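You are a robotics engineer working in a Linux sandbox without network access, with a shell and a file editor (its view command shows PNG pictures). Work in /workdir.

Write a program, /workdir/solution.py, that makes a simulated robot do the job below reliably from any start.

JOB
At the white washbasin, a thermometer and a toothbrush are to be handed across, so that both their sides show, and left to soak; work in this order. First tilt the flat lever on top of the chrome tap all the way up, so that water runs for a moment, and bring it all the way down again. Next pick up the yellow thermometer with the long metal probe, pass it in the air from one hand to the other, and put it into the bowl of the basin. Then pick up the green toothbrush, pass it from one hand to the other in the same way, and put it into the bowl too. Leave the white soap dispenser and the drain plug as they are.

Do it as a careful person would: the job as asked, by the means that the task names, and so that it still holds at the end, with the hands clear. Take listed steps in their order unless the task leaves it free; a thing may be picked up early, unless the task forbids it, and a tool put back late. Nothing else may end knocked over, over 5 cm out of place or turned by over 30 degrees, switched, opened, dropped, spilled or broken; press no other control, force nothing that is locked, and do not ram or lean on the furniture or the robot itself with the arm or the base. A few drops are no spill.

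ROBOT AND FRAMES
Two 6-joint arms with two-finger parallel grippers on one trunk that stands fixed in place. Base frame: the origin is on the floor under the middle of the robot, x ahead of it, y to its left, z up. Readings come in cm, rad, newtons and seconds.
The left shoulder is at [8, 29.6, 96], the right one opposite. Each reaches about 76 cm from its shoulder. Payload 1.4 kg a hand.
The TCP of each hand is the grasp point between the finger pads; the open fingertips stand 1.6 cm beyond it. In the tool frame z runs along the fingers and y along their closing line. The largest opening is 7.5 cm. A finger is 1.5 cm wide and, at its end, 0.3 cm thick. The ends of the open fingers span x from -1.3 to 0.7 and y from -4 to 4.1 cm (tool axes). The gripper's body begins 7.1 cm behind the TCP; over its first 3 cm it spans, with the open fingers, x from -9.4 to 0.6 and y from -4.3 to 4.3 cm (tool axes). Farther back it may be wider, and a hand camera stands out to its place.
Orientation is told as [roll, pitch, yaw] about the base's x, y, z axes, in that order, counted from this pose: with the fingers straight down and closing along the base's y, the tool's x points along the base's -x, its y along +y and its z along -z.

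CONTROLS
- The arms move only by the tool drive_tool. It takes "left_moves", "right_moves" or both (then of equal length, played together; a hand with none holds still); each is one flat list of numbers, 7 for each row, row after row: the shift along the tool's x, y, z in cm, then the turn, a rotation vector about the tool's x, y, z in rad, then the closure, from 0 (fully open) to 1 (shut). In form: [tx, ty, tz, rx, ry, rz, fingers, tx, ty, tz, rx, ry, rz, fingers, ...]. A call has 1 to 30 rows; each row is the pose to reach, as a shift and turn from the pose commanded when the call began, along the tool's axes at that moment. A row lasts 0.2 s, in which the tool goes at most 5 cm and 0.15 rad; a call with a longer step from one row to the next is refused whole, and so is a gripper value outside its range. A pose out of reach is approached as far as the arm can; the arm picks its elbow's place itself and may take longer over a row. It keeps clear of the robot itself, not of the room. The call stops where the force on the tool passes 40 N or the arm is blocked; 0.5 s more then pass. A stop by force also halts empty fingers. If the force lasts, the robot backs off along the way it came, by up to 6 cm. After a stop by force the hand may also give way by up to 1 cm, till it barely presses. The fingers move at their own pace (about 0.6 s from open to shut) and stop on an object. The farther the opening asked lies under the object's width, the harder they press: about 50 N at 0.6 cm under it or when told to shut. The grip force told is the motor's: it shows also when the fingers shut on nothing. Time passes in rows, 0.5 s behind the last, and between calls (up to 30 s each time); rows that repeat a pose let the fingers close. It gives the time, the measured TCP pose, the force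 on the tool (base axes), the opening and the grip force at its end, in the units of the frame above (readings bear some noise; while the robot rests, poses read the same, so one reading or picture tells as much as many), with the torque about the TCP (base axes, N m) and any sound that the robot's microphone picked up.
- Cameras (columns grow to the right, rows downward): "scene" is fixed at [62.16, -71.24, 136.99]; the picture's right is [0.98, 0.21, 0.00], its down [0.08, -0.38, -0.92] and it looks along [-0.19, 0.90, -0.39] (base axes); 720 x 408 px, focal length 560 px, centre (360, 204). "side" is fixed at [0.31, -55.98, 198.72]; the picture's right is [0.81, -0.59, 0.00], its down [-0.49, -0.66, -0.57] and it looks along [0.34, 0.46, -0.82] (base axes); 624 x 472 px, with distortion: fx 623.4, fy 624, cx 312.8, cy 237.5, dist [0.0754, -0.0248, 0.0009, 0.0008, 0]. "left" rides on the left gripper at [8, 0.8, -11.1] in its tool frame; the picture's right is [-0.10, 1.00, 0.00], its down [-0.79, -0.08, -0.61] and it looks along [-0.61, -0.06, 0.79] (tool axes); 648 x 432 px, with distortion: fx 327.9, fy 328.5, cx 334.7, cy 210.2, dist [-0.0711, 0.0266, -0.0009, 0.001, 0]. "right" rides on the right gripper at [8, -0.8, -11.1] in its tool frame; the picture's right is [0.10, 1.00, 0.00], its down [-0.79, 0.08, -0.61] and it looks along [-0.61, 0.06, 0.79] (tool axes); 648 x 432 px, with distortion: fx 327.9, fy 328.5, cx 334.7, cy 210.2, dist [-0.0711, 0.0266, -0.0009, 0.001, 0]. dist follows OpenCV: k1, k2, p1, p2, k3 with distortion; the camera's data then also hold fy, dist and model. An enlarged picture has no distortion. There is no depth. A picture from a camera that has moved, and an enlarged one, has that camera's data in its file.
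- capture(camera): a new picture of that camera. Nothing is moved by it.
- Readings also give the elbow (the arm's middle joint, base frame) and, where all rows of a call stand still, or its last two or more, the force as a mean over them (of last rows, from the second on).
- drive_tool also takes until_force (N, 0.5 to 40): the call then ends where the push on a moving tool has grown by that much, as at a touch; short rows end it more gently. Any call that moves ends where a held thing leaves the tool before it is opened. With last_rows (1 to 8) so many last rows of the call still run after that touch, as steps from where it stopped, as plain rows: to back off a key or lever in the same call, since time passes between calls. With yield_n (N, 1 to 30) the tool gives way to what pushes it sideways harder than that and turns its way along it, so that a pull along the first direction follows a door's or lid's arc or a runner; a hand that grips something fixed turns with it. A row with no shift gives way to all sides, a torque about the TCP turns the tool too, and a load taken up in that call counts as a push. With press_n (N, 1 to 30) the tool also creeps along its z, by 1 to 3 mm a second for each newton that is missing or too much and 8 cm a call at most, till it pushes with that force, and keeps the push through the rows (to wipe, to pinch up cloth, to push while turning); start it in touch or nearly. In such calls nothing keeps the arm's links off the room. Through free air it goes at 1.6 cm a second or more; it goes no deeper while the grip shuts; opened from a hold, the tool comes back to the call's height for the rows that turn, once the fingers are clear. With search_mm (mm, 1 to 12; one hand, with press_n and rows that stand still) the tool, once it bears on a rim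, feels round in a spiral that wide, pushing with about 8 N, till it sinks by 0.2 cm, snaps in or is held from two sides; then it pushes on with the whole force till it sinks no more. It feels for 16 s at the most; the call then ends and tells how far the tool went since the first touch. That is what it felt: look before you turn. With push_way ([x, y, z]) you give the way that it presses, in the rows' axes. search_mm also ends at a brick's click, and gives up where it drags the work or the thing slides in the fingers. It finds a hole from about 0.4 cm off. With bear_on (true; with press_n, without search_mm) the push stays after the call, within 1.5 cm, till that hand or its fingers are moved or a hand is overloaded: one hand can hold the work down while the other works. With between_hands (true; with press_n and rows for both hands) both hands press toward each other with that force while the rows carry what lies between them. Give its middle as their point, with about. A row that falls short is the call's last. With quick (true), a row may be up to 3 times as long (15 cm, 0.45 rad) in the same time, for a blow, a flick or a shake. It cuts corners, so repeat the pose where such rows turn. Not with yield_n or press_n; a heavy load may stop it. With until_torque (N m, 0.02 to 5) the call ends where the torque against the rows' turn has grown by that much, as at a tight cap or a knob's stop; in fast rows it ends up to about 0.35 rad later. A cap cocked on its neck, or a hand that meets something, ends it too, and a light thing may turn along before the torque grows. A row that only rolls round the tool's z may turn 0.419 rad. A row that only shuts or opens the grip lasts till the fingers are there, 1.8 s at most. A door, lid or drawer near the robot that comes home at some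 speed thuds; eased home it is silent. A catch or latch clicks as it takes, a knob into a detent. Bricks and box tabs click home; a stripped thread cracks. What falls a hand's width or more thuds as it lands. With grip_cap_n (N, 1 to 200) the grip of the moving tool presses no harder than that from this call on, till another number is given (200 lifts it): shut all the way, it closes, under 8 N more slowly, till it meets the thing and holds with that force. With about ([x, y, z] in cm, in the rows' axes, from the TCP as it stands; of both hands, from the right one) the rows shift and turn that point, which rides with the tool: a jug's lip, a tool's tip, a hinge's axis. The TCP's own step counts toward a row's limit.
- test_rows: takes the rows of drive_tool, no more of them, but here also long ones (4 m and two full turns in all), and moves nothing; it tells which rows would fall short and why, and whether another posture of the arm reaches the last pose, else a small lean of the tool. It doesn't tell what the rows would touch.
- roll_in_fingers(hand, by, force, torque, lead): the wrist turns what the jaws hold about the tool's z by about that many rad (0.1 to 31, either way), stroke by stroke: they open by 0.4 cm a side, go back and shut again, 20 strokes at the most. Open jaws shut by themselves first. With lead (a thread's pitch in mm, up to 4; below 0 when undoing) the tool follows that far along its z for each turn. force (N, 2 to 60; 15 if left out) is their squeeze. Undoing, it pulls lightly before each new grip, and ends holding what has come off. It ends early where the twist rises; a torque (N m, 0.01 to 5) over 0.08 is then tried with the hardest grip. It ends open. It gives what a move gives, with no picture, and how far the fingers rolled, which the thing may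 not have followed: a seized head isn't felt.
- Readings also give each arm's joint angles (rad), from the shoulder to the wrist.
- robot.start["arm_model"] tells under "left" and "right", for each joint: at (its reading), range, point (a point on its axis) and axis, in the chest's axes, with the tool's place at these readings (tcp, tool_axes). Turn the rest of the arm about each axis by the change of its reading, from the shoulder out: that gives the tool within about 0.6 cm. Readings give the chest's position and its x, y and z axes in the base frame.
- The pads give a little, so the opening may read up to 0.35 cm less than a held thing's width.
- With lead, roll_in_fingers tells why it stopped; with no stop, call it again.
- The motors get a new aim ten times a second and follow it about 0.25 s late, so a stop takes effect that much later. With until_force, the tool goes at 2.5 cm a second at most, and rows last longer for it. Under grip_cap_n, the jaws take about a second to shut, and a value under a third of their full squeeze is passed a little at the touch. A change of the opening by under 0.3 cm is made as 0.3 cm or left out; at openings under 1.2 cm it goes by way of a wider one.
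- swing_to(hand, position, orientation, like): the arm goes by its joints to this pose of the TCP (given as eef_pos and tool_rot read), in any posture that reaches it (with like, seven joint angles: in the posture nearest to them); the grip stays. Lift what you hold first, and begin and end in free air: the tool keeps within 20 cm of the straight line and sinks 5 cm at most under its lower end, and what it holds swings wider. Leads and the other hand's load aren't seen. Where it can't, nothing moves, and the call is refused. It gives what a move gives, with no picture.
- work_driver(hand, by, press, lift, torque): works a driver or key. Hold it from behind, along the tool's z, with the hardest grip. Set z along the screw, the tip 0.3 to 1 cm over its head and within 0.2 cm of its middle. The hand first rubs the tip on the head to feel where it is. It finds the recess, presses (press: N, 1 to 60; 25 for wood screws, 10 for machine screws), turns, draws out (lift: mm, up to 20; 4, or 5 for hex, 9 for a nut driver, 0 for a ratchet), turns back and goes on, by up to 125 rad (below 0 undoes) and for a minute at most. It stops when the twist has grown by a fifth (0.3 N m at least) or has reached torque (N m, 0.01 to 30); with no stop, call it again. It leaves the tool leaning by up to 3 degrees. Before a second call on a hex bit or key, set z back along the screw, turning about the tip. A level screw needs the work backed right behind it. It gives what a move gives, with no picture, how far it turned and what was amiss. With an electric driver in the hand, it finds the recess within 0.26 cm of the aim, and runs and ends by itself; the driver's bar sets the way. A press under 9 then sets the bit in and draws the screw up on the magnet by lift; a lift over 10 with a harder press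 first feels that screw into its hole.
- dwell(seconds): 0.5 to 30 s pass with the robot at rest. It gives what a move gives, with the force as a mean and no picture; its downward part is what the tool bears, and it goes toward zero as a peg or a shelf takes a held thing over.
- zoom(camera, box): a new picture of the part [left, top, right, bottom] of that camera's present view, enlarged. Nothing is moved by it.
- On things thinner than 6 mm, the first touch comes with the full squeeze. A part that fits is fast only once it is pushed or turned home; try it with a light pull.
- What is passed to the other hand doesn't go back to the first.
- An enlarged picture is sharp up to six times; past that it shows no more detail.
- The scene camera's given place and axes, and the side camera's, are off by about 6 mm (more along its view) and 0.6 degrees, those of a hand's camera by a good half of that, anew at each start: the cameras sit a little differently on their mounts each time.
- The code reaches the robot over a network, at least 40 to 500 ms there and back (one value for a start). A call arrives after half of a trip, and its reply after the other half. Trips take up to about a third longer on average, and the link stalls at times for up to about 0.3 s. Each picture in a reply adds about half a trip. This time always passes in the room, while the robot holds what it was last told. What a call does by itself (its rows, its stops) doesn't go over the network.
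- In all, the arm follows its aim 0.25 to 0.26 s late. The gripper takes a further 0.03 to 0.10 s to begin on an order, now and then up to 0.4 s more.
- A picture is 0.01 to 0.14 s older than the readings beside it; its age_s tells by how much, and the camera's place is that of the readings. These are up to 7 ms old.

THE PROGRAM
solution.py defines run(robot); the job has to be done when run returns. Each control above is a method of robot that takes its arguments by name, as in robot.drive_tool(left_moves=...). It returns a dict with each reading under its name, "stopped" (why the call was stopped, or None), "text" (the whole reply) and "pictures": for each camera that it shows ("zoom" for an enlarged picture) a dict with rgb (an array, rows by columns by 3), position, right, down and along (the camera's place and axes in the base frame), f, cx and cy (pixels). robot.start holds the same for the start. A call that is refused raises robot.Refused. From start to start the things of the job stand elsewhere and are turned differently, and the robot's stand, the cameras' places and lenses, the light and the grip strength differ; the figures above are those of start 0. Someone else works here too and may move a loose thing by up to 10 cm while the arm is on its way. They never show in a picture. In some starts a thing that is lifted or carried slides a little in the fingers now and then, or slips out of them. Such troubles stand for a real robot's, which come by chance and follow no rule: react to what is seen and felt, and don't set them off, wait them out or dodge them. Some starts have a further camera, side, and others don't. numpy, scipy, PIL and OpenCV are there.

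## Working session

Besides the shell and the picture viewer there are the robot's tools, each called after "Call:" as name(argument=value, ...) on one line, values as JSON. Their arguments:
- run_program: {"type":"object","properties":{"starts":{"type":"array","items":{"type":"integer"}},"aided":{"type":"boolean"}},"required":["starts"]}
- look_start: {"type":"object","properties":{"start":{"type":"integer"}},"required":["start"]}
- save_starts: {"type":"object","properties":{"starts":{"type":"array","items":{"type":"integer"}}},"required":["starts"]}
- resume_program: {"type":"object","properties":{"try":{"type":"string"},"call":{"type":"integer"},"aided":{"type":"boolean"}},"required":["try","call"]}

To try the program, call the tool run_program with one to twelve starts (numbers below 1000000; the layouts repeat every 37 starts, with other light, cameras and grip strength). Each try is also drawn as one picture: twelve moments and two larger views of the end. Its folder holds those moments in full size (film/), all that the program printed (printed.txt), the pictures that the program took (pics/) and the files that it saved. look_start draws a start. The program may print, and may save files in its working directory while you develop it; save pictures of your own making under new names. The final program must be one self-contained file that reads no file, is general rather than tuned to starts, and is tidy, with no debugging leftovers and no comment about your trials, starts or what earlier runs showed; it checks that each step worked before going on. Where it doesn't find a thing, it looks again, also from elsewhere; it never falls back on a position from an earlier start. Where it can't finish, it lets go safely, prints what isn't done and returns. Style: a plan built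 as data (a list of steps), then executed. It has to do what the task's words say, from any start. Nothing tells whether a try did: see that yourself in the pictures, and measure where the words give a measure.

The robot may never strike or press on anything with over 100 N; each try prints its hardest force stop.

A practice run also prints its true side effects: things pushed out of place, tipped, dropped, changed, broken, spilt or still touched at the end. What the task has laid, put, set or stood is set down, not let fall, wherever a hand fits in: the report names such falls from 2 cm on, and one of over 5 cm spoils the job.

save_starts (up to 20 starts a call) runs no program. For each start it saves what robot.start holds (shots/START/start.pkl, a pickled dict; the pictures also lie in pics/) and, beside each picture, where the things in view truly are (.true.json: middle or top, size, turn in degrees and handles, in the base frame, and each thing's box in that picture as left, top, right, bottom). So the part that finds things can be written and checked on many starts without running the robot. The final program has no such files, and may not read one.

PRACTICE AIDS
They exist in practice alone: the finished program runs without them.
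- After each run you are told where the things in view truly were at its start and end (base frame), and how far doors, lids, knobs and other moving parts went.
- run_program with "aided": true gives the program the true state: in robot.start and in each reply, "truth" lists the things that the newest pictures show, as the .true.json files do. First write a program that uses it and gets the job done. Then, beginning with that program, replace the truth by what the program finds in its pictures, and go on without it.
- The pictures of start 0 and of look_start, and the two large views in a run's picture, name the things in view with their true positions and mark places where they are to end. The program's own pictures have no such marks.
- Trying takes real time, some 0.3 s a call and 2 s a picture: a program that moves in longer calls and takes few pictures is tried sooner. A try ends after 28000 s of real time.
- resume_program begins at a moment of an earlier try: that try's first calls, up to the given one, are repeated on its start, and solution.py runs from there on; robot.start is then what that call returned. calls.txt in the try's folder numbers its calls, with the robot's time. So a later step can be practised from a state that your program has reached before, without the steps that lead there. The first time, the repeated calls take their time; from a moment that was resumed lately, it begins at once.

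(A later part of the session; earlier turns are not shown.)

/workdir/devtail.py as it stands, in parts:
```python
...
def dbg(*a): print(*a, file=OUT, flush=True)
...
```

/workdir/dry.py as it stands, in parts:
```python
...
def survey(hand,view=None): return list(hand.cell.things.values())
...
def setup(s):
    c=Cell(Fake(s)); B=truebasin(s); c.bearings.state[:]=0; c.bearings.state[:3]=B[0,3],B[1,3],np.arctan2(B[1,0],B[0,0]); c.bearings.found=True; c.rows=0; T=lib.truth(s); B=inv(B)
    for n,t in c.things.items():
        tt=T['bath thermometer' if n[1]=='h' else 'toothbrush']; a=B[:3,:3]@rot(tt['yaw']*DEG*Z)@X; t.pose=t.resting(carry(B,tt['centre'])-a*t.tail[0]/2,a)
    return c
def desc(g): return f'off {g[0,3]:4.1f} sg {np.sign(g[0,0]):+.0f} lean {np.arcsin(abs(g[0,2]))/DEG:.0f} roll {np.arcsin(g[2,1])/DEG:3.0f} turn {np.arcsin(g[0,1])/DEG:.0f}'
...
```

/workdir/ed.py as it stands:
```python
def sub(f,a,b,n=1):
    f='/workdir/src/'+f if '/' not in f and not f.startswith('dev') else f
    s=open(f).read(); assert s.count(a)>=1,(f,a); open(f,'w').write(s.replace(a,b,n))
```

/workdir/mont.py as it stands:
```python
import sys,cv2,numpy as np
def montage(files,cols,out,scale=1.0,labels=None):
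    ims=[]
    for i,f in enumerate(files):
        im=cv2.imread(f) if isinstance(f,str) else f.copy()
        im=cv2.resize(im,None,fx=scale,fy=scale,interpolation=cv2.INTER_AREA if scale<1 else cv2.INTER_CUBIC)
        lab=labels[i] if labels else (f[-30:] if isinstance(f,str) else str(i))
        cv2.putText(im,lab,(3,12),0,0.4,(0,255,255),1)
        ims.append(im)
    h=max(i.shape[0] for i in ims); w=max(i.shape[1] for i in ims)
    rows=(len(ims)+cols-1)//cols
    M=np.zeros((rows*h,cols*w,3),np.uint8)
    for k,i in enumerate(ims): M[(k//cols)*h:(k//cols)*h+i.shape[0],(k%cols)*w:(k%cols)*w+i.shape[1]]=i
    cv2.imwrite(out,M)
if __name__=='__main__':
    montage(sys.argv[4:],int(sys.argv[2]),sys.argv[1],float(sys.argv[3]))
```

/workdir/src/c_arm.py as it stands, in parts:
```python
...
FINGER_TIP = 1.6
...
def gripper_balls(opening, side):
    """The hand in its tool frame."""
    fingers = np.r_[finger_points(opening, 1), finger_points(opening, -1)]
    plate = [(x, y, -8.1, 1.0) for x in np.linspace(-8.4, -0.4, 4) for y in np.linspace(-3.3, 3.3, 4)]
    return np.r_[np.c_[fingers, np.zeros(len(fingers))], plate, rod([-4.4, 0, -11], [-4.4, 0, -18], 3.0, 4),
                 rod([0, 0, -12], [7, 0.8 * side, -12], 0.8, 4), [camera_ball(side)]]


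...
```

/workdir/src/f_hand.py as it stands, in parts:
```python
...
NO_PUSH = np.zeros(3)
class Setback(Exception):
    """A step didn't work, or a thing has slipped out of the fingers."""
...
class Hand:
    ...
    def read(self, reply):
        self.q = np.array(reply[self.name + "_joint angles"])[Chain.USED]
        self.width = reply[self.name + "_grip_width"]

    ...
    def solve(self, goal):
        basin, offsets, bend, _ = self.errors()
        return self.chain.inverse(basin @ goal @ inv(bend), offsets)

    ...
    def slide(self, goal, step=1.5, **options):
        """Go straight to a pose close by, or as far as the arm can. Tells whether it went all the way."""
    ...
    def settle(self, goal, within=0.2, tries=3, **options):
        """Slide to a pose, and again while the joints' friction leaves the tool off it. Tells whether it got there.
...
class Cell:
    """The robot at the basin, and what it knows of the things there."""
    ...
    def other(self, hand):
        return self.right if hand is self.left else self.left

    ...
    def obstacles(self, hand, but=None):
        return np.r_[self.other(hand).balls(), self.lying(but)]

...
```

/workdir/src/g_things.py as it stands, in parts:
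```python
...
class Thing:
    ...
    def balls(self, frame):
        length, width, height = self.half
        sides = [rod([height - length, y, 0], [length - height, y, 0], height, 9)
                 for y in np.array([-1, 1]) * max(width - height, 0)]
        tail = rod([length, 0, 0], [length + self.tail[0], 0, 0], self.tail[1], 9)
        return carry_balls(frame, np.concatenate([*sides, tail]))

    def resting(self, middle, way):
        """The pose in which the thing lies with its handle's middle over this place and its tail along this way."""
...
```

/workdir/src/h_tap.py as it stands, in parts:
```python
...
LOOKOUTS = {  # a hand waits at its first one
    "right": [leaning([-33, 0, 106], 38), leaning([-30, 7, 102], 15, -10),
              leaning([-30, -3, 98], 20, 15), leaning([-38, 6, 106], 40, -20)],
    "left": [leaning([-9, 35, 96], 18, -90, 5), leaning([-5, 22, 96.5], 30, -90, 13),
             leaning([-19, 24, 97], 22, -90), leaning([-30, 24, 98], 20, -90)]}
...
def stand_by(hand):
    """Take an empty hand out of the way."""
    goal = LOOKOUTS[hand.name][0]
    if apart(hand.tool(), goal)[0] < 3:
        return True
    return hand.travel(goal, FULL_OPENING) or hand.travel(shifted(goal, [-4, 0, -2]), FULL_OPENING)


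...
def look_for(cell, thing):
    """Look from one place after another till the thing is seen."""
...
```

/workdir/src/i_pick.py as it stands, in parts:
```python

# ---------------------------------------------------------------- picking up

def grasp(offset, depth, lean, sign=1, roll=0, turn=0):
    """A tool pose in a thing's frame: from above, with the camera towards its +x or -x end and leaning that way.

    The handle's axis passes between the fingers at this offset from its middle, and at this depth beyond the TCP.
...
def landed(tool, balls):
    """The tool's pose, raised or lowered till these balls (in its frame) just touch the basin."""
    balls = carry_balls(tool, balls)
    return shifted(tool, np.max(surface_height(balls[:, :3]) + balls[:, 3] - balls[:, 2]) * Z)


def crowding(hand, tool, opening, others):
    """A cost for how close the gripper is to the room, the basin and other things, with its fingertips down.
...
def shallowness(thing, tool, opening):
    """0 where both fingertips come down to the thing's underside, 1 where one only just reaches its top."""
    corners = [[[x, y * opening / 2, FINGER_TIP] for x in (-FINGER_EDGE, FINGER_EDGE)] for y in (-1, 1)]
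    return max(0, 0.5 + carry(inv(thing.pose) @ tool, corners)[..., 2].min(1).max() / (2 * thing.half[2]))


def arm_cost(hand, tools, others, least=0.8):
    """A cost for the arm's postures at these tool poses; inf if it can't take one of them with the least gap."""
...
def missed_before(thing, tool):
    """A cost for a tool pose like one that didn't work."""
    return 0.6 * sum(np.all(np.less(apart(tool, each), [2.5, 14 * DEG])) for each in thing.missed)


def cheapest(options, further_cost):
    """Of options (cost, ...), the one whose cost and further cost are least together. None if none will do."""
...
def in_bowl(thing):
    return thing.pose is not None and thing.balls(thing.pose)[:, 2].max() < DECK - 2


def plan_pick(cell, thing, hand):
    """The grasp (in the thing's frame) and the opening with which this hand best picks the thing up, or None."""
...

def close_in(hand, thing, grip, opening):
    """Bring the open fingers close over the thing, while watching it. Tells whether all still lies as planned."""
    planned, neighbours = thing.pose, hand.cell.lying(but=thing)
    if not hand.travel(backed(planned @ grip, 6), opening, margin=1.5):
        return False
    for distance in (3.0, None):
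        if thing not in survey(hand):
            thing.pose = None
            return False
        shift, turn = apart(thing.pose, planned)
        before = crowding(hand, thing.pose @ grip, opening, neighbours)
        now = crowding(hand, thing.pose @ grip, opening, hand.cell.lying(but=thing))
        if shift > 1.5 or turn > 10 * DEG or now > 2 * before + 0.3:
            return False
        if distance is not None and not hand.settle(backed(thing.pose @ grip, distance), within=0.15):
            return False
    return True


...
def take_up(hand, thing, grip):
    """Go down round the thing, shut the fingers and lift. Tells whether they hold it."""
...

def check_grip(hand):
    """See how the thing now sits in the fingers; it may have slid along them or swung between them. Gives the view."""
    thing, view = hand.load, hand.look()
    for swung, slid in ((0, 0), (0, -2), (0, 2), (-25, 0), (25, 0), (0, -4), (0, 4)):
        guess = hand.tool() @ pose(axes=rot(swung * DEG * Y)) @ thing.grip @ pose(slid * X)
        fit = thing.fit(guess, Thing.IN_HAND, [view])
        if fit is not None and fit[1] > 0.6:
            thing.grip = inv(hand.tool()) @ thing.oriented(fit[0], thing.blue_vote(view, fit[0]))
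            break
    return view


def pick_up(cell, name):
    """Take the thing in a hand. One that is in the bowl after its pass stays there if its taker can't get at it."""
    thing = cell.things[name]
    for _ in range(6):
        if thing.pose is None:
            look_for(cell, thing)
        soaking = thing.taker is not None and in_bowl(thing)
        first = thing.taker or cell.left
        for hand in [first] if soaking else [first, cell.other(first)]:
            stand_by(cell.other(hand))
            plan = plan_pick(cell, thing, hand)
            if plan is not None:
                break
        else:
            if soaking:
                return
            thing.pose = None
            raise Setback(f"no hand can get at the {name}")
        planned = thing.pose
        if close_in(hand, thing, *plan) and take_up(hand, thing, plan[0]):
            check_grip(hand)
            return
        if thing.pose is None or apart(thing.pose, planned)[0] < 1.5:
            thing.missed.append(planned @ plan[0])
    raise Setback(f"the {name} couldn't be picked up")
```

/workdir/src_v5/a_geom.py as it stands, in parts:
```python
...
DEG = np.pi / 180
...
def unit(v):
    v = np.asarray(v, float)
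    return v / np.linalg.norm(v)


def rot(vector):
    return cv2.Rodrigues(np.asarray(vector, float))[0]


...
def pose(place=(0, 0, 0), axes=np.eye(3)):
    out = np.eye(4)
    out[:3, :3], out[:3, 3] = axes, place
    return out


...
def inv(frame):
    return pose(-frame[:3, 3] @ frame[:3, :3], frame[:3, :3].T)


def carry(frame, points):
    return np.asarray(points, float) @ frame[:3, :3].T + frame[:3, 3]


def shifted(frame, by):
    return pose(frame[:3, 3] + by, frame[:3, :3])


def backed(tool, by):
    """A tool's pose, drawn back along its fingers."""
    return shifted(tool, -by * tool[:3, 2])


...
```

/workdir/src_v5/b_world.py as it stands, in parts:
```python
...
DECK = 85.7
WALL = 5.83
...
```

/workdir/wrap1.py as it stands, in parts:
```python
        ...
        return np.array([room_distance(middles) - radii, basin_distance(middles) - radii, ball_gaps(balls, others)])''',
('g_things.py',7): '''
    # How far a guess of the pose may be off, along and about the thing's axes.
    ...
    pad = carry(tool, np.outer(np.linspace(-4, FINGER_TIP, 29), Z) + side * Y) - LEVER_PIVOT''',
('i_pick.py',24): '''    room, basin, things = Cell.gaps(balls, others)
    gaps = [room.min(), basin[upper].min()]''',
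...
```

```bash
cd /workdir; ls runs/023_start263 | head -20; tail -60 runs/023_start263/dbg.txt | cut -c1-220; cat runs/023_start263/printed.txt; cat dry.py | head -80; cat pv.py
```

```text
calls.txt
dbg.txt
dev.pkl
film
film.png
pics
printed.txt
solution.py
  look 38 right  0 at [-25.78   4.14  91.56] step [0. 0. 0.] [0. 0. 0.]
    fit offer 0.89 [-0.07 -0.11 -0.46] [-0.  1. -1.] 
    settle right [0.05] True
  look 40 right  0 at [-22.38   5.43  91.32] step [0. 0. 0.] [0. 0. 0.]
    fit offer 0.89 [-0.52 -0.02  0.13] [ 0.  1. -1.] 
  grip 41 right 1.9 -> 2.64 50.8 at [-22.38   5.44  91.18] moved [ 0.    0.01 -0.14] F [-2.2  0.9  1.1]
  grip 42 left 5.1 -> 5.12 0.1 at [-23.92   9.76  92.41] moved [ 0.   -0.01  0.14] F [-0.6 -1.1  1.4]
  grip 44 right 0 -> 2.62 50.5 at [-22.35   5.42  91.14] moved [-0.01  0.01 -0.08] F [-1.1  0.9  2.5]
STEP lay_in_bowl thermometer call 44 t 112.2
  grip 46 left 7.5 -> 7.5 0.0 at [-9.15 34.96 96.04] moved [0.01 0.   0.09] F [ 2.  -2.   0.7]
  look 47 right 0467 40 at [-22.46   5.23  91.25] step [-0.11  0.12 -0.18] [ 0.3 -0.2 -0. ]
    fit hand 1.00 [0.08 0.09 0.03] [ 3. -0. -1.] 
  plan_lay 5.3s [-25.   -5.1  76.6] x[ 0.    1.   -0.02] z[0.   0.02 1.  ]
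  look 49 right 02 10 at [-26.17  -6.62  82.16] step [-0.17 -0.58  0.24] [-0.2 -0.1 -0. ]
    fit hand 1.00 [-0.02 -0.06  0.04] [-1.  0.  0.] 
    settle right [0.65, 0.5, 0.34] True
  grip 54 right 4.0 -> 4.04 0.0 at [-24.91  -6.61  78.97] moved [-0.02  0.03 -0.08] F [-0.1 -0.7  1.2]
  look 56 right 02 13 at [-25.32  -4.13  85.08] step [ 0.04 -0.08 -0.05] [-0.1  0.2  0. ]
    spot thermometer [-24.8  -5.   77. ] 90 v9.5 
STEP pick_up toothbrush call 56 t 144.3
  grip 58 right 7.5 -> 7.5 0.0 at [-33.02  -0.02 105.92] moved [0.04 0.07 0.  ] F [ 2.  -0.8  0.8]
  plan_pick 1.5s ('[3.4 0.  1.1] x[ 0.84 -0.   -0.54] z[-0.54 -0.   -0.84]', np.float64(3.2))
  look 60 left 023 32 at [-4.82 18.8  92.33] step [-0.21 -0.01  0.2 ] [ 0.2 -0.2  0.1]
    spot thermometer [-24.9  -5.1  77.1] 90 v10.2 
    spot toothbrush [ 4.7 14.1 86.3] 96 v0.1 
  close_in left False
  plan_pick 1.4s None
  grip 62 left 7.5 -> 7.5 0.1 at [-9.17 35.29 96.04] moved [-0.    0.18 -0.02] F [ 1.3 -1.6  0.6]
  plan_pick 1.6s None
  RAISED Setback('no hand can get at the toothbrush') 
STEP make_safe call 62 t 166.2
STEP pick_up toothbrush call 62 t 166.2
  look 64 right 123456 54 at [-33.36  -0.03 106.05] step [ 0.12 -0.17 -0.18] [-0.2 -0.3  0.1]
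    spot toothbrush [ 5.3 14.  86.2] -85 v0.1 
  plan_pick 1.6s None
  plan_pick 1.4s None
  RAISED Setback('no hand can get at the toothbrush') 
STEP make_safe call 64 t 169.2
STEP pick_up toothbrush call 64 t 169.2
  look 66 right 123456 62 at [-33.04  -0.06 105.94] step [0.04 0.06 0.02] [ 0.  -0.1 -0.1]
    spot toothbrush [ 5.3 14.1 86.2] 94 v0.0 
  plan_pick 1.5s None
  plan_pick 1.7s None
  RAISED Setback('no hand can get at the toothbrush') 
STEP make_safe call 66 t 175.2
STEP pick_up toothbrush call 66 t 175.2
  look 68 right 12456 56 at [-33.07   0.11 105.82] step [0.   0.08 0.06] [ 0.1 -0.1  0. ]
    spot toothbrush [ 5.2 13.9 86.2] -85 v0.1 
  plan_pick 1.0s None
  plan_pick 1.0s None
  RAISED Setback('no hand can get at the toothbrush') 
STEP make_safe call 68 t 181.7
STEP pick_up toothbrush call 68 t 181.7
  look 70 right 123456 62 at [-33.03   0.05 105.91] step [-0.03  0.04  0.02] [-0.2 -0.2 -0.1]
    spot toothbrush [ 5.2 13.8 86.2] -84 v0.0 
  plan_pick 1.5s None
  plan_pick 1.6s None
  RAISED Setback('no hand can get at the toothbrush') 
STEP make_safe call 70 t 186.5
END 70 186.5
Not done: handing the toothbrush across into the bowl, taking the hands away (no hand can get at the toothbrush).
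exec(open("/workdir/dev.py").read())
import sys
class Fake:
    class Refused(Exception): pass
    def __init__(s,n): s.start=pickle.load(open(f'shots/{n}/start.pkl','rb'))
def drive(self,path,opening=None,push=None,rest=1):
    self.q=self.aim=list(path)[-1]; self.cell.rows+=len(list(path))
    if opening is not None: self.opening=opening; self.width=opening if opening>getattr(self.cell,'w',0)-0.6 else self.cell.w
    return True
Hand.drive=drive
def survey(hand,view=None): return list(hand.cell.things.values())
def check_grip(hand,at_basin=True): return True
Hand.look=lambda self,at_basin=True:None
Thing.fit=lambda self,g,s,v:(g,1)
Cell.call=lambda *a,**k:None
def setup(s):
    c=Cell(Fake(s)); B=truebasin(s); c.bearings.state[:]=0; c.bearings.state[:3]=B[0,3],B[1,3],np.arctan2(B[1,0],B[0,0]); c.bearings.found=True; c.rows=0; T=lib.truth(s); B=inv(B)
    for n,t in c.things.items():
        tt=T['bath thermometer' if n[1]=='h' else 'toothbrush']; a=B[:3,:3]@rot(tt['yaw']*DEG*Z)@X; t.pose=t.resting(carry(B,tt['centre'])-a*t.tail[0]/2,a)
    return c
def desc(g): return f'off {g[0,3]:4.1f} sg {np.sign(g[0,0]):+.0f} lean {np.arcsin(abs(g[0,2]))/DEG:.0f} roll {np.arcsin(g[2,1])/DEG:3.0f} turn {np.arcsin(g[0,1])/DEG:.0f}'
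OUT=[]
def spy(n,f):
    old=globals()[n]
    def g(*a):
        t0=time.time(); r=old(*a); OUT.append(f'{n[5:]} {time.time()-t0:.1f}s '+('None' if r is None else f(r,*a))); return r
    globals()[n]=g
spy('plan_pick',lambda r,c,t,h:f'{h.name[0]} {t.pose[:2,3].round(1)} {desc(r[0])} w{r[1]}')
spy('plan_pass',lambda r,c,t:f'{r[:3,3].round()}')
spy('plan_lay',lambda r,c,h,t:f'{carry(r,h.load.tail[0]/2*X).round(1)} {np.arctan2(r[1,0],r[0,0])/DEG:.0f} t{t} f{lowered(h,r,t)[1]:.1f}')
_t=Hand.travel
def travel(self,goal,*a,**k):
    r=_t(self,goal,*a,**k)
    if not r: OUT.append(f'FAIL {self.name} {goal[:3,3].round()} ik={self.solve(goal) is not None}')
    return r
Hand.travel=travel
def job(c,names=None):
    for n in names or c.things:
        c.w=2*c.things[n].half[1]
        try: pick_up(c,n); pass_across(c,n); lay_in_bowl(c,n)
        except Setback as e: OUT.append('STUCK '+str(e))
        print('   ',' | '.join(OUT)); OUT.clear()
if __name__=='__main__':
  for s in map(int,sys.argv[1:]):
    c=setup(s); print(s); find_basin(c); look_over(c); job(c,os.environ.get('N','').split()); stand_back(c)
"""pv.py RUN call... : pictures with the fitted things drawn in -> v/a.png"""
from dev import *
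import sys
run=sys.argv[1]; want=[int(a) for a in sys.argv[2:]]; ims=[]; L=[]; th=the_things()
def draw(im,v,t,f,col):
    a,b,c=t.half
    for z in (-c,c): poly(im,v.pixels(carry(f,[[-a,-b,z],[a,-b,z],[a,b,z],[-a,b,z]])),col,True)
    poly(im,v.pixels(carry(f,[[a,0,0],[a+t.tail[0],0,0]])),col)
for v in devviews(run):
    if v.d['call'] not in want: continue
    im=show(v)
    for n,t in th.items():
        for o in t.outlines(v):
            for p in o[::4]: dot(im,p,(0,0,255),.4)
    if v.d.get('fit'):
        n,g,f=v.d['fit']; draw(im,v,th[n],g if f is None else f,(255,0,255) if f is None else (255,128,0))
    else:
        for n,(p,h) in v.d['things'].items():
            if p is not None: draw(im,v,th[n],p,(255,255,0))
    ims.append(im); L.append(f"{v.d['call']} {v.d['hand']}")
montage(ims,3 if len(ims)>4 else 2,'v/a.png',.85 if len(ims)>4 else 1,L)
```

```bash
cd /workdir; python3 pv.py 023_start263 60 64 2>&1 | tail -3; python3 pv.py runs/023_start263 60 64 2>&1 | tail -3; cat runs/023_start263/calls.txt | sed -n 50,64p; cat dev.py
```

```text
    LOG,V=pickle.load(open(run+'/dev.pkl','rb')); out=[]; fs=sorted(f for f in glob.glob(run+'/pics/*.png') if not os.path.basename(f).startswith('000'))
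                      ~~~~^^^^^^^^^^^^^^^^^^^^^
FileNotFoundError: [Errno 2] No such file or directory: '023_start263/dev.pkl'
50 136.5 s drive_tool
51 137.5 s drive_tool
52 138.6 s drive_tool
53 140.6 s drive_tool
54 142.1 s drive_tool
55 144.3 s drive_tool
56 144.4 s capture
57 150.8 s drive_tool
58 152.4 s drive_tool
59 157.5 s drive_tool
60 157.6 s capture
61 164.4 s drive_tool
62 166.2 s drive_tool
63 169.2 s drive_tool
64 169.3 s capture
import glob,pickle,os,json,time
import numpy as np
np.set_printoptions(precision=2,suppress=True,linewidth=200)
for _f in sorted(glob.glob('/workdir/src/[a-y]_*.py')): exec(compile(open(_f).read(),_f,'exec'))
import lib
from lib import gam
from mont import montage
def picdict(png):
    p=json.load(open(png[:-4]+'.json')); p['rgb']=cv2.imread(png)[:,:,::-1].copy(); return p
def toolpose(r,h): return pose(r[h+'_eef_pos'],lib.rpy2R(r[h+'_tool_rot']))
def truebasin(s):
    F=lib.tapframe(s); return pose(F.o,F.R)
def show(view,g=.75): return gam(view.rgb[:,:,::-1].copy(),g)
def poly(im,P,col=(0,255,0),closed=False): cv2.polylines(im,[np.round(np.clip(P,-4000,4000)*8).astype(np.int32)],closed,col,1,cv2.LINE_AA,3)
def dot(im,p,col=(0,0,255),r=2): cv2.circle(im,tuple(int(x) for x in np.round(np.clip(p,-4000,4000)*8)),int(r*8),col,1,cv2.LINE_AA,3)
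def devviews(run):
    LOG,V=pickle.load(open(run+'/dev.pkl','rb')); out=[]; fs=sorted(f for f in glob.glob(run+'/pics/*.png') if not os.path.basename(f).startswith('000'))
    caps=[i+1 for i,l in enumerate(LOG) if l[0] in('capture','zoom')]
    for d in V:
        f=fs[caps.index(d['call'])]; v=View(picdict(f)); v.camera=d['camera']; v.hide_hulls(gripper_hulls(d['width']),d['mount'],7); v.hide_hulls([PLUG_CAP],v.camera,6); v.d=d; v.png=f; out.append(v)
    return out
```

View /workdir/v/a.png

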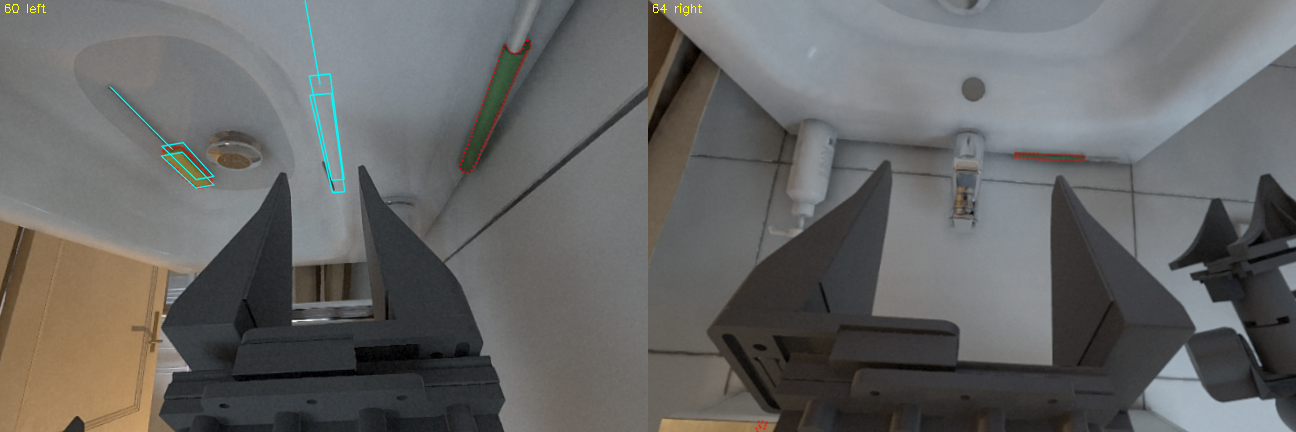

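```bash
cd /workdir; for b in $(ls runs | cut -c1-3 | sort -u); do n=$(ls -d runs/${b}_* | wc -l); c=$(grep -l click runs/${b}_*/dbg.txt 2>/dev/null | wc -l); g=$(grep -l "no hand can" runs/${b}_*/dbg.txt 2>/dev/null| wc -l); s=$(grep -o "spared=(-2.9[^)]*)" $(ls -d runs/${b}_* | head -1)/solution.py | head -1); echo $b n=$n click=$c nohand=$g $s; done; grep -B3 -A1 click runs/0[12]*/dbg.txt | cut -c1-200 | head -70
```

```text
003 n=1 click=0 nohand=0
004 n=1 click=0 nohand=0
005 n=6 click=0 nohand=0
006 n=2 click=0 nohand=0
007 n=2 click=0 nohand=0
008 n=2 click=0 nohand=0
009 n=2 click=1 nohand=0
010 n=3 click=0 nohand=0
011 n=12 click=0 nohand=1
012 n=10 click=1 nohand=0
013 n=10 click=0 nohand=1
014 n=12 click=0 nohand=0
015 n=3 click=0 nohand=0
016 n=5 click=0 nohand=0
017 n=12 click=0 nohand=0
018 n=12 click=0 nohand=0 spared=(-2.9, 0, 0, 1.8)
019 n=8 click=1 nohand=0 spared=(-2.9, 0, 0, 1.8)
020 n=12 click=1 nohand=1 spared=(-2.9, 0, 0, 1.8)
021 n=12 click=1 nohand=1 spared=(-2.9, 0, 0, 1.8)
022 n=1 click=0 nohand=0
023 n=12 click=2 nohand=1 spared=(-2.9, 0, 0, 2.1)
runs/012_start52/dbg.txt-  plan_lay 3.9s [-25.   -5.1  76.6] x[ 0.    1.   -0.02] z[0.   0.02 1.  ]
runs/012_start52/dbg.txt-  look 73 right 02 9 at [-25.14  -6.58  81.76] step [ 0.1   0.24 -0.17] [ 0.  0. -0.]
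runs/012_start52/dbg.txt-    fit hand 1.00 [ 0.09 -0.03 -0.09] [-0.  0. -0.] err [ 0.1  10.04 -0.15] yaw -179 tilt 179
runs/012_start52/dbg.txt:   ! 77 None ['heard: click']
runs/012_start52/dbg.txt-  grip 77 right 4.0 -> 4.0 0.0 at [-24.77  -7.49  78.83] moved [ 0.08 -0.04 -0.18] F [-0.6  1.1  2. ]
--
runs/019_start214/dbg.txt-    fit hand 1.00 [-0.17  0.01  0.14] [ 6. -2. -0.] err [ 0.1  -0.08  0.  ] yaw 0 tilt 97
runs/019_start214/dbg.txt-  plan_lay 6.1s [-25.   -5.1  76.6] x[ 0.    1.   -0.02] z[0.   0.02 1.  ]
runs/019_start214/dbg.txt-DROP at [-22.12  -6.98  84.71] 49
runs/019_start214/dbg.txt:   ! 50 None ['heard: click']
runs/019_start214/dbg.txt-  RAISED Setback('the thermometer slipped out of the fingers') 
--
runs/020_start233/dbg.txt-  look 32 left 02 11 at [-16.56   8.49  80.9 ] step [-0.13 -0.11 -0.12] [ 0.2  0.1 -0.1]
runs/020_start233/dbg.txt-    spot thermometer [-16.2   4.6  76.9] 77 v1.0 err [-0.11  0.01  0.22] yaw 0 tilt 6
runs/020_start233/dbg.txt-  close_in left True
runs/020_start233/dbg.txt:   ! 35 None ['heard: click']
runs/020_start233/dbg.txt-  grip 35 left 1.9 -> 2.57 53.8 at [-16.1    6.92  78.32] moved [-0.01  0.11  0.08] F [-0.9  0.2  4.4]
--
runs/021_start245/dbg.txt-  look 49 right 1 4 at [-23.64   8.01  82.16] step [0. 0. 0.] [0. 0. 0.]
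runs/021_start245/dbg.txt-    fit hand 1.00 [-0.03  0.02 -0.03] [-2. -0.  0.] 
runs/021_start245/dbg.txt-    settle right [0.15] True
runs/021_start245/dbg.txt:   ! 51 None ['heard: click']
runs/021_start245/dbg.txt-  grip 52 right 4.0 -> 3.97 0.1 at [-23.59   7.8   78.22] moved [-0.14 -0.06 -0.29] F [-2.  -0.   2.5]
--
runs/023_start255/dbg.txt-  look 50 right 0 10 at [-23.09   6.07  83.08] step [-0.29  0.1  -0.32] [-0.3 -0.3  0.1]
runs/023_start255/dbg.txt-    fit hand 0.99 [0.18 0.05 0.06] [-1. -0.  1.] 
runs/023_start255/dbg.txt-    settle right [0.36, 0.69, 0.2] True
runs/023_start255/dbg.txt:   ! 55 None ['heard: click']
runs/023_start255/dbg.txt-  grip 55 right 4.3 -> 4.24 0.0 at [-22.83   6.29  78.8 ] moved [-0.25 -0.04 -0.28] F [-3.6 -0.1  1.5]
--
runs/023_start258/dbg.txt-  look 48 right  0 at [-25.41  -6.79  82.35] step [0. 0. 0.] [0. 0. 0.]
runs/023_start258/dbg.txt-    fit hand 1.00 [-0.04 -0.02  0.02] [2. 0. 0.] 
runs/023_start258/dbg.txt-    settle right [0.49, 0.18] True
runs/023_start258/dbg.txt:   ! 52 None ['heard: click']
runs/023_start258/dbg.txt-  grip 52 right 4.2 -> 4.14 0.1 at [-24.97  -7.2   79.14] moved [ 0.02 -0.01 -0.02] F [-0.9  0.2  1.5]
```

```bash
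cd /workdir; cat t27.py; python3 t27.py runs/017_* 2>&1 | tail -40
```

```text
"""t27.py RUNS: moves of things that aren't held, and falls at release"""
import pickle,sys,numpy as np
np.set_printoptions(precision=1,suppress=True)
for run in sys.argv[1:]:
    LOG,V=pickle.load(open(run+'/dev.pkl','rb')); out=[]
    for name in ('bath thermometer','toothbrush'):
        seq=[(i+1,np.array(t['centre']),t['tilt'],t['yaw'],r) for i,(c,a,r,*_) in enumerate(LOG) for t in r.get('truth') or [] if t['name']==name]
        for (i,p,t,y,r0),(j,q,u,w,r) in zip(seq,seq[1:]):
            if p[2]<87 and p[2]>85.9 and q[2]<87 and (np.linalg.norm(p-q)>0.45 or abs(t-u)>20): out.append(f'{name[-7:]} moved@{j} {q-p} tilt {t}>{u}')
            for h in ('left','right'):
                k=h+'_grip_width'
                if k in r and k in r0 and p[2]<82 and r0[h+'_grip_force']>10 and r[h+'_grip_force']<5: out.append(f'{name[-7:]} fall@{j} {p[2]-seq[-1][1][2]:.1f}') if p[2]-seq[-1][1][2]>0.01 or name=='toothbrush' else None
    print(run[5:],'; '.join(out))
017_start145 mometer fall@51 0.7; thbrush moved@64 [0.5 0.4 0. ] tilt 0>3; thbrush fall@86 0.5
017_start147 mometer fall@72 1.2; thbrush moved@32 [0.3 0.3 0. ] tilt 0>34; thbrush moved@46 [ 0.  -0.2 -0.3] tilt 34>100; thbrush moved@87 [-0.3 -0.4  0.1] tilt 100>95; thbrush fall@110 0.8
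017_start150 mometer moved@23 [-4.7  5.1  0. ] tilt 2>2; mometer fall@54 0.7; thbrush fall@89 0.3
017_start153 mometer moved@30 [-1.2  0.4  0. ] tilt 3>1; mometer fall@65 0.4; thbrush moved@77 [0. 0. 0.] tilt 0>29; thbrush fall@103 0.5
017_start156 mometer fall@53 0.5; thbrush moved@65 [-0.3 -0.4  0.1] tilt 0>3; thbrush fall@89 0.4
017_start159 mometer moved@22 [-1.4 -3.1  0.2] tilt 1>2; mometer fall@59 1.1; thbrush fall@94 0.8
017_start162 mometer fall@53 0.8; thbrush fall@91 0.9
017_start165 mometer fall@55 0.6; thbrush moved@68 [-0.4 -0.5  0.1] tilt 0>5; thbrush fall@97 0.3
017_start168 mometer moved@30 [0.3 0.  0.4] tilt 1>11; mometer fall@53 0.4; thbrush fall@86 0.7
017_start171 mometer moved@31 [0.9 1.1 0.1] tilt 1>6; mometer fall@54 0.2; thbrush moved@67 [ 1.1 -0.8  0.1] tilt 1>9; thbrush fall@89 0.3
017_start174 mometer fall@54 0.7; thbrush fall@90 0.8
017_start177 mometer fall@55 1.5; thbrush fall@93 0.4
```

```bash
cd /workdir; python3 - <<'E'
from ed import sub
sub('g_things.py','spared=(-2.9, 0, 0, 2.1)','spared=(-2.9, 0, 0, 1.8)')
E
cat > t58.py <<'E'
"""t58: things that were seen elsewhere after their first sighting (deck only)"""
import glob,re,numpy as np
n=0;m=0
for f in sorted(glob.glob('runs/0[12]*/dbg.txt')):
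    if int(f[5:8]) in (13,15,16,19,20,22): continue
    n+=1; last={}; held=set()
    for l in open(f):
        g=re.match(r'\s+spot (\w+) \[\s*(\S+)\s+(\S+)\s+(\S+?)\s*\] (\S+)',l)
        if l.startswith('STEP pass_across'): held.add(l.split()[2])
        if g and g[1] not in held:
            p=np.array([float(g[2]),float(g[3]),float(g[4])])
            if g[1] in last and np.linalg.norm(p-last[g[1]][0])>2: print(f[5:-8],g[1],last[g[1]],'->',p,g[5]); m+=1
            last[g[1]]=(p,g[5])
print(n,m)
E
python3 t58.py
```

```text
011_start47 thermometer (array([ 1.7,  8.7, 86.4]), '79') -> [-1.3  8.6 86.4] 86
011_start49 thermometer (array([ 0.3, 14.2, 86.3]), '-65') -> [-2.7 16.9 86.3] -72
011_start49 toothbrush (array([-4.2, 11.6, 86.2]), '88') -> [-6.9  7.3 81.3] 83
011_start49 thermometer (array([-2.7, 16.9, 86.3]), '-72') -> [ 0.3 14.4 86.3] -68
011_start49 toothbrush (array([-6.9,  7.3, 81.3]), '83') -> [-4.3 11.4 86.3] 90
012_start64 toothbrush (array([-3.5,  8.8, 86.3]), '98') -> [-19.3   1.7  76. ] 115
012_start64 toothbrush (array([-19.3,   1.7,  76. ]), '115') -> [-17.6   0.3  76.5] 118
012_start64 toothbrush (array([-17.5,   0.3,  76.5]), '118') -> [-19.7   4.1  76.5] -65
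012_start64 toothbrush (array([-19.8,   4.2,  76.5]), '-64') -> [-18.1   0.1  76.4] 118
012_start64 toothbrush (array([-18.1,   0.1,  76.4]), '118') -> [-19.6   3.7  76.4] -65
012_start64 toothbrush (array([-19.6,   3.7,  76.4]), '-65') -> [-18.1   0.3  76.4] 118
012_start64 toothbrush (array([-18.1,   0.3,  76.4]), '118') -> [-19.9   4.2  76.5] -64
012_start64 toothbrush (array([-19.8,   4.3,  76.5]), '-64') -> [-17.9  -0.   76.4] 118
012_start64 toothbrush (array([-18.2,   0.3,  76.3]), '119') -> [-19.8   4.3  76.5] -64
012_start64 toothbrush (array([-19.8,   4.4,  76.5]), '-64') -> [-18.    0.3  76.3] 118
012_start64 toothbrush (array([-18. ,   0.3,  76.3]), '118') -> [-20.    4.2  76.5] -63
012_start93 toothbrush (array([-2.6, 10.5, 86.3]), '91') -> [-1.7 16.8 86.3] 92
014_start133 toothbrush (array([-3.5, 23.6, 86.2]), '-90') -> [-3.8 19.4 86.5] -93
014_start133 thermometer (array([ 1.4, 21.2, 86.3]), '-79') -> [ 1.8 17.4 86.7] -84
014_start133 thermometer (array([ 1.8, 17.4, 86.7]), '-84') -> [ 0.5 19.8 86.5] -82
014_start133 toothbrush (array([-4.5, 19.7, 86.3]), '-90') -> [-4.  23.1 86.3] -89
014_start145 toothbrush (array([-4.5, 20.2, 86.3]), '-89') -> [-2.6 14.5 86.3] -90
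017_start147 toothbrush (array([-3. ,  8.3, 86.3]), '91') -> [-0.3 11.4 86.4] 92
017_start147 toothbrush (array([-0.6, 10.9, 86.2]), '100') -> [-2.9  8.5 86.3] 92
017_start150 thermometer (array([ 2. ,  8.2, 86.4]), '98') -> [ 2.3 15.2 86.3] 97
017_start159 thermometer (array([ 2.2, 26.4, 86.4]), '-91') -> [-0.7 25.5 86.4] -96
017_start162 toothbrush (array([-4.9, 10. , 86.3]), '90') -> [-3.4 11.7 86.5] 91
017_start162 toothbrush (array([-3. , 11.2, 86.3]), '90') -> [-4.7 10.1 86.3] 90
018_start188 toothbrush (array([-3.6,  8.3, 86.3]), '96') -> [-0.6 10.3 86.4] 98
018_start188 toothbrush (array([ 0.1, 11.6, 86.3]), '99') -> [-3.5  8.2 86.3] 95
021_start240 toothbrush (array([-2.7, 10.3, 86.3]), '-93') -> [-1.4 13.  86.3] -93
021_start240 toothbrush (array([-1. , 14.8, 86.3]), '-94') -> [ 5.2 18.3 86.9] -87
021_start240 toothbrush (array([ 5.2, 18.3, 86.9]), '-87') -> [-0.5 15.1 86.3] -95
021_start246 toothbrush (array([-4.7, 14.4, 86.3]), '90') -> [-2.4 11.9 86.3] 87
023_start263 toothbrush (array([-4.8, 12.5, 86.3]), '90') -> [ 4.7 14.1 86.3] 96
85 35
```

```bash
cd /workdir; cat > t59.py <<'E'
"""t59: how near the wall a thing may lie for a grasp to be found"""
import sys; sys.argv=sys.argv[:1]
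exec(open('dry.py').read().split("OUT=[]")[0])
c=setup(4); 
for h in (c.left,c.right): h.q=h.solve(LOOKOUTS[h.name][0])
for name,t in c.things.items():
    for o in c.things.values(): o.pose=None
    for y,hd in ((12,90),(12,96),(20,-90),(20,-84)):
        row=[]
        for gap in (0.0,0.4,0.8,1.2,1.6):
            way=rot(hd*DEG*Z)@X; t.pose=t.resting(np.array([0,y,0.]),way); b=t.balls(t.pose)
            t.pose=shifted(t.pose,(WALL-gap-(b[:,0]+b[:,3]).max())*X)
            r=plan_pick(c,t,c.left); row.append('None' if r is None else desc(r[0])+f' w{r[1]}')
        print(name,y,hd,' | '.join(row))
E
python3 t59.py
```

```text
thermometer 12 90 None | None | None | off  2.5 sg +1 lean 30 roll  17 turn 9 w3.8 | off  2.5 sg +1 lean 30 roll  14 turn 9 w3.8
thermometer 12 96 None | off  2.5 sg +1 lean 29 roll  21 turn 8 w3.8 | off  2.3 sg +1 lean 22 roll  17 turn 0 w3.8 | off  2.3 sg +1 lean 22 roll  17 turn 0 w3.8 | off  2.5 sg +1 lean 33 roll  14 turn 0 w3.8
thermometer 20 -90 None | None | None | off -2.5 sg -1 lean 30 roll  17 turn -9 w3.8 | off -2.5 sg -1 lean 30 roll  17 turn -9 w3.8
thermometer 20 -84 None | off -2.6 sg -1 lean 39 roll  14 turn -9 w3.8 | off -2.6 sg -1 lean 39 roll  14 turn -9 w3.8 | off -2.5 sg -1 lean 33 roll  17 turn -0 w3.8 | off -2.5 sg -1 lean 33 roll  14 turn 0 w3.8
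toothbrush 12 90 None | None | None | off  3.2 sg +1 lean 22 roll  21 turn 0 w2.2 | off  3.2 sg +1 lean 22 roll  21 turn 0 w2.2
toothbrush 12 96 None | off  3.5 sg +1 lean 39 roll  14 turn 9 w2.2 | off  3.4 sg +1 lean 33 roll  17 turn 0 w2.2 | off  3.4 sg +1 lean 33 roll  17 turn 0 w2.2 | off  3.4 sg +1 lean 33 roll  14 turn 0 w2.6
toothbrush 20 -90 None | None | None | off  2.4 sg -1 lean 22 roll  21 turn 0 w2.2 | off -3.2 sg -1 lean 22 roll  21 turn 0 w2.2
toothbrush 20 -84 off -3.2 sg -1 lean 22 roll  21 turn -0 w2.2 | off -3.5 sg -1 lean 39 roll  14 turn -9 w2.6 | off -3.4 sg -1 lean 33 roll  17 turn -0 w2.2 | off -3.5 sg -1 lean 40 roll  11 turn -9 w2.6 | off -3.4 sg -1 lean 33 roll  14 turn 0 w2.6
```

```bash
cd /workdir; cp -r src src_v6; python3 - <<'E'
from ed import sub
sub('i_pick.py','''def close_in(hand, thing, grip, opening):''','''def roomier_side(cell, thing):
    """The level way across the thing in which it has more room."""
    def room(way):
        gaps = Cell.gaps(thing.balls(shifted(thing.pose, DRAG * way)), cell.lying(but=thing))
        return min(gaps[0].min(), 1 + gaps[2].min())

    return max((unit(sign * thing.pose[:3, 1] * [1, 1, 0]) for sign in (1, -1)), key=room)


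def plan_drag(cell, thing, hand):
    """As plan_pick, for a thing with no room behind it: one fingertip comes down on the edge of that side."""
    lying, others, options = cell.lying(but=thing), cell.obstacles(hand, but=thing), []
    way, opening = roomier_side(cell, thing), round(2 * thing.half[1] + 0.8, 1)
    leans, rolls, bites = (10, 22, 33), (0, 10, -10, 18, -18, 23, -23, 28, -28), (0, 0.2, 0.4, 0.6, 0.9)
    for share, lean, sign, roll, bite in itertools.product((0, 0.45), leans, (1, -1), rolls, bites):
        tool = thing.pose @ grasp(share * thing.half[0], 1.1, lean, sign, roll)
        tips = carry(tool, [[0, y * opening / 2, FINGER_TIP] for y in (-1, 1)]) - thing.pose[:3, 3]
        tool = shifted(tool, (bite - thing.half[1] - (tips @ way).min()) * way)
        tool = landed(tool, gripper_balls(opening, hand.side))
        cost = 3 * bite + (roll / 40) ** 2 + ((lean - 27) / 30) ** 2 + missed_before(thing, tool)
        cost += shallowness(thing, tool, opening) ** 2 + crowding(hand, tool, opening, lying)
        options.append((cost, tool, opening))
    best = cheapest(options, lambda tool, _: arm_cost(hand, [backed(tool, by) for by in (-1.5, 6)], others))
    return None if best is None else (inv(thing.pose) @ best[0], best[1])


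def close_in(hand, thing, grip, opening):''')
sub('i_pick.py','''def check_grip(hand):''','''def drag(hand, thing, grip):
    """Set a fingertip on the thing's edge and draw it towards its roomier side, to be picked up there."""
    tool, by = thing.pose @ grip, DRAG * roomier_side(hand.cell, thing)
    hand.settle(shifted(tool, 1.2 * Z), within=0.15)
    hand.slide(tool, step=0.4, push=-3 * Z, rest=2)
    hand.slide(shifted(tool, by), step=0.3, push=-3 * Z)
    hand.slide(backed(shifted(tool, by), 6), push=NO_PUSH)
    if thing not in survey(hand):
        thing.pose = None


def check_grip(hand):''')
sub('i_pick.py','''# ---------------------------------------------------------------- picking up
''','''# ---------------------------------------------------------------- picking up

DRAG = 2.2  # how far a thing is drawn away from the wall or the plug

''')
sub('i_pick.py','''    for _ in range(6):
        if thing.pose is None:
            look_for(cell, thing)
        soaking = thing.taker is not None and in_bowl(thing)
        first = thing.taker or cell.left
        for hand in [first] if soaking else [first, cell.other(first)]:
            stand_by(cell.other(hand))
            plan = plan_pick(cell, thing, hand)
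            if plan is not None:
                break
        else:
            if soaking:
                return
            thing.pose = None
            raise Setback(f"no hand can get at the {name}")
        planned = thing.pose
        if close_in(hand, thing, *plan) and take_up(hand, thing, plan[0]):
            check_grip(hand)
            return
''','''    for _ in range(6):
        if thing.pose is None:
            look_for(cell, thing)
        soaking = thing.taker is not None and in_bowl(thing)
        first = thing.taker or cell.left
        ways = itertools.product([(plan_pick, take_up), (plan_drag, drag)], [first, cell.other(first)])
        for (planner, action), hand in itertools.islice(ways, 1 if soaking else None):
            stand_by(cell.other(hand))
            plan = planner(cell, thing, hand)
            if plan is not None:
                break
        else:
            if soaking:
                return
            thing.pose = None
            raise Setback(f"no hand can get at the {name}")
        planned = thing.pose
        if close_in(hand, thing, *plan) and action(hand, thing, plan[0]):
            check_grip(hand)
            return
''')
E
cat > t59.py <<'E'
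"""t59: how near the wall a thing may lie for a grasp to be found"""
import sys; sys.argv=sys.argv[:1]
exec(open('dry.py').read().split("OUT=[]")[0])
c=setup(int(os.environ.get('S',4))); 
for h in (c.left,c.right): h.q=h.solve(LOOKOUTS[h.name][0])
for name,t in c.things.items():
    for o in c.things.values(): o.pose=None
    for y,hd in ((9,90),(14,96),(20,-90),(24,-84)):
        row=[]
        for gap in (-0.4,0.0,0.4,0.8):
            way=rot(hd*DEG*Z)@X; t.pose=t.resting(np.array([0,y,0.]),way); b=t.balls(t.pose)
            t.pose=shifted(t.pose,(WALL-gap-(b[:,0]+b[:,3]).max())*X)
            r=plan_drag(c,t,c.left)
            if r is None: row.append('None'); continue
            tips=carry(t.pose@r[0],[[0,s*r[1]/2,1.6] for s in (-1,1)]); k=tips[:,0].argmax()
            row.append(desc(r[0])+f' tip {WALL-tips[k,0]:.1f} h {tips[k,2]-DECK:.1f}')
        print(name[:5],y,hd,' | '.join(row))
E
python3 t59.py
```

```text
therm 9 90 off  2.3 sg +1 lean 22 roll  23 turn 0 tip 0.5 h 1.7 | off  2.3 sg +1 lean 22 roll  18 turn 0 tip 0.6 h 1.4 | off  2.3 sg +1 lean 22 roll  18 turn 0 tip 0.6 h 1.4 | off  2.3 sg +1 lean 22 roll  18 turn 0 tip 0.8 h 1.4
therm 14 96 off  2.5 sg +1 lean 33 roll  18 turn -0 tip 0.6 h 1.5 | off  2.5 sg +1 lean 33 roll  18 turn -0 tip 0.6 h 1.5 | off  2.5 sg +1 lean 33 roll  18 turn -0 tip 1.0 h 1.5 | off  2.5 sg +1 lean 33 roll  18 turn -0 tip 1.4 h 1.5
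therm 20 -90 off  1.5 sg -1 lean 22 roll  23 turn 0 tip 0.5 h 1.7 | off  1.5 sg -1 lean 22 roll  23 turn 0 tip 0.6 h 1.7 | off  1.5 sg -1 lean 22 roll  23 turn 0 tip 0.6 h 1.7 | off  1.5 sg -1 lean 22 roll  18 turn 0 tip 0.8 h 1.4
therm 24 -84 off -0.6 sg -1 lean 33 roll  18 turn -0 tip 0.6 h 1.5 | off -0.6 sg -1 lean 33 roll  18 turn -0 tip 0.6 h 1.5 | off -0.6 sg -1 lean 33 roll  18 turn -0 tip 0.8 h 1.5 | off -0.6 sg -1 lean 33 roll  18 turn -0 tip 1.2 h 1.5
tooth 9 90 off  3.2 sg +1 lean 22 roll  23 turn 0 tip 0.6 h 1.0 | off  3.2 sg +1 lean 22 roll  23 turn 0 tip 0.5 h 1.0 | off  3.2 sg +1 lean 22 roll  23 turn 0 tip 0.5 h 1.0 | off  3.2 sg +1 lean 22 roll  23 turn 0 tip 0.9 h 1.0
tooth 14 96 off  3.2 sg +1 lean 22 roll  23 turn 0 tip 0.5 h 1.0 | off  3.2 sg +1 lean 22 roll  23 turn 0 tip 0.9 h 1.0 | off  3.4 sg +1 lean 33 roll  18 turn -0 tip 1.3 h 1.0 | off  3.4 sg +1 lean 33 roll  18 turn -0 tip 1.7 h 1.0
tooth 20 -90 off  2.4 sg -1 lean 22 roll  23 turn 0 tip 0.6 h 1.0 | off  2.4 sg -1 lean 22 roll  23 turn 0 tip 0.5 h 1.0 | off  2.4 sg -1 lean 22 roll  23 turn 0 tip 0.5 h 1.0 | off  2.4 sg -1 lean 22 roll  23 turn 0 tip 0.9 h 1.0
tooth 24 -84 off -0.4 sg -1 lean 22 roll  23 turn -0 tip 0.8 h 1.0 | off -0.6 sg -1 lean 33 roll  23 turn -0 tip 1.2 h 1.1 | off -0.6 sg -1 lean 33 roll  18 turn -0 tip 1.6 h 1.0 | off -0.6 sg -1 lean 33 roll  18 turn -0 tip 2.0 h 1.0
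```

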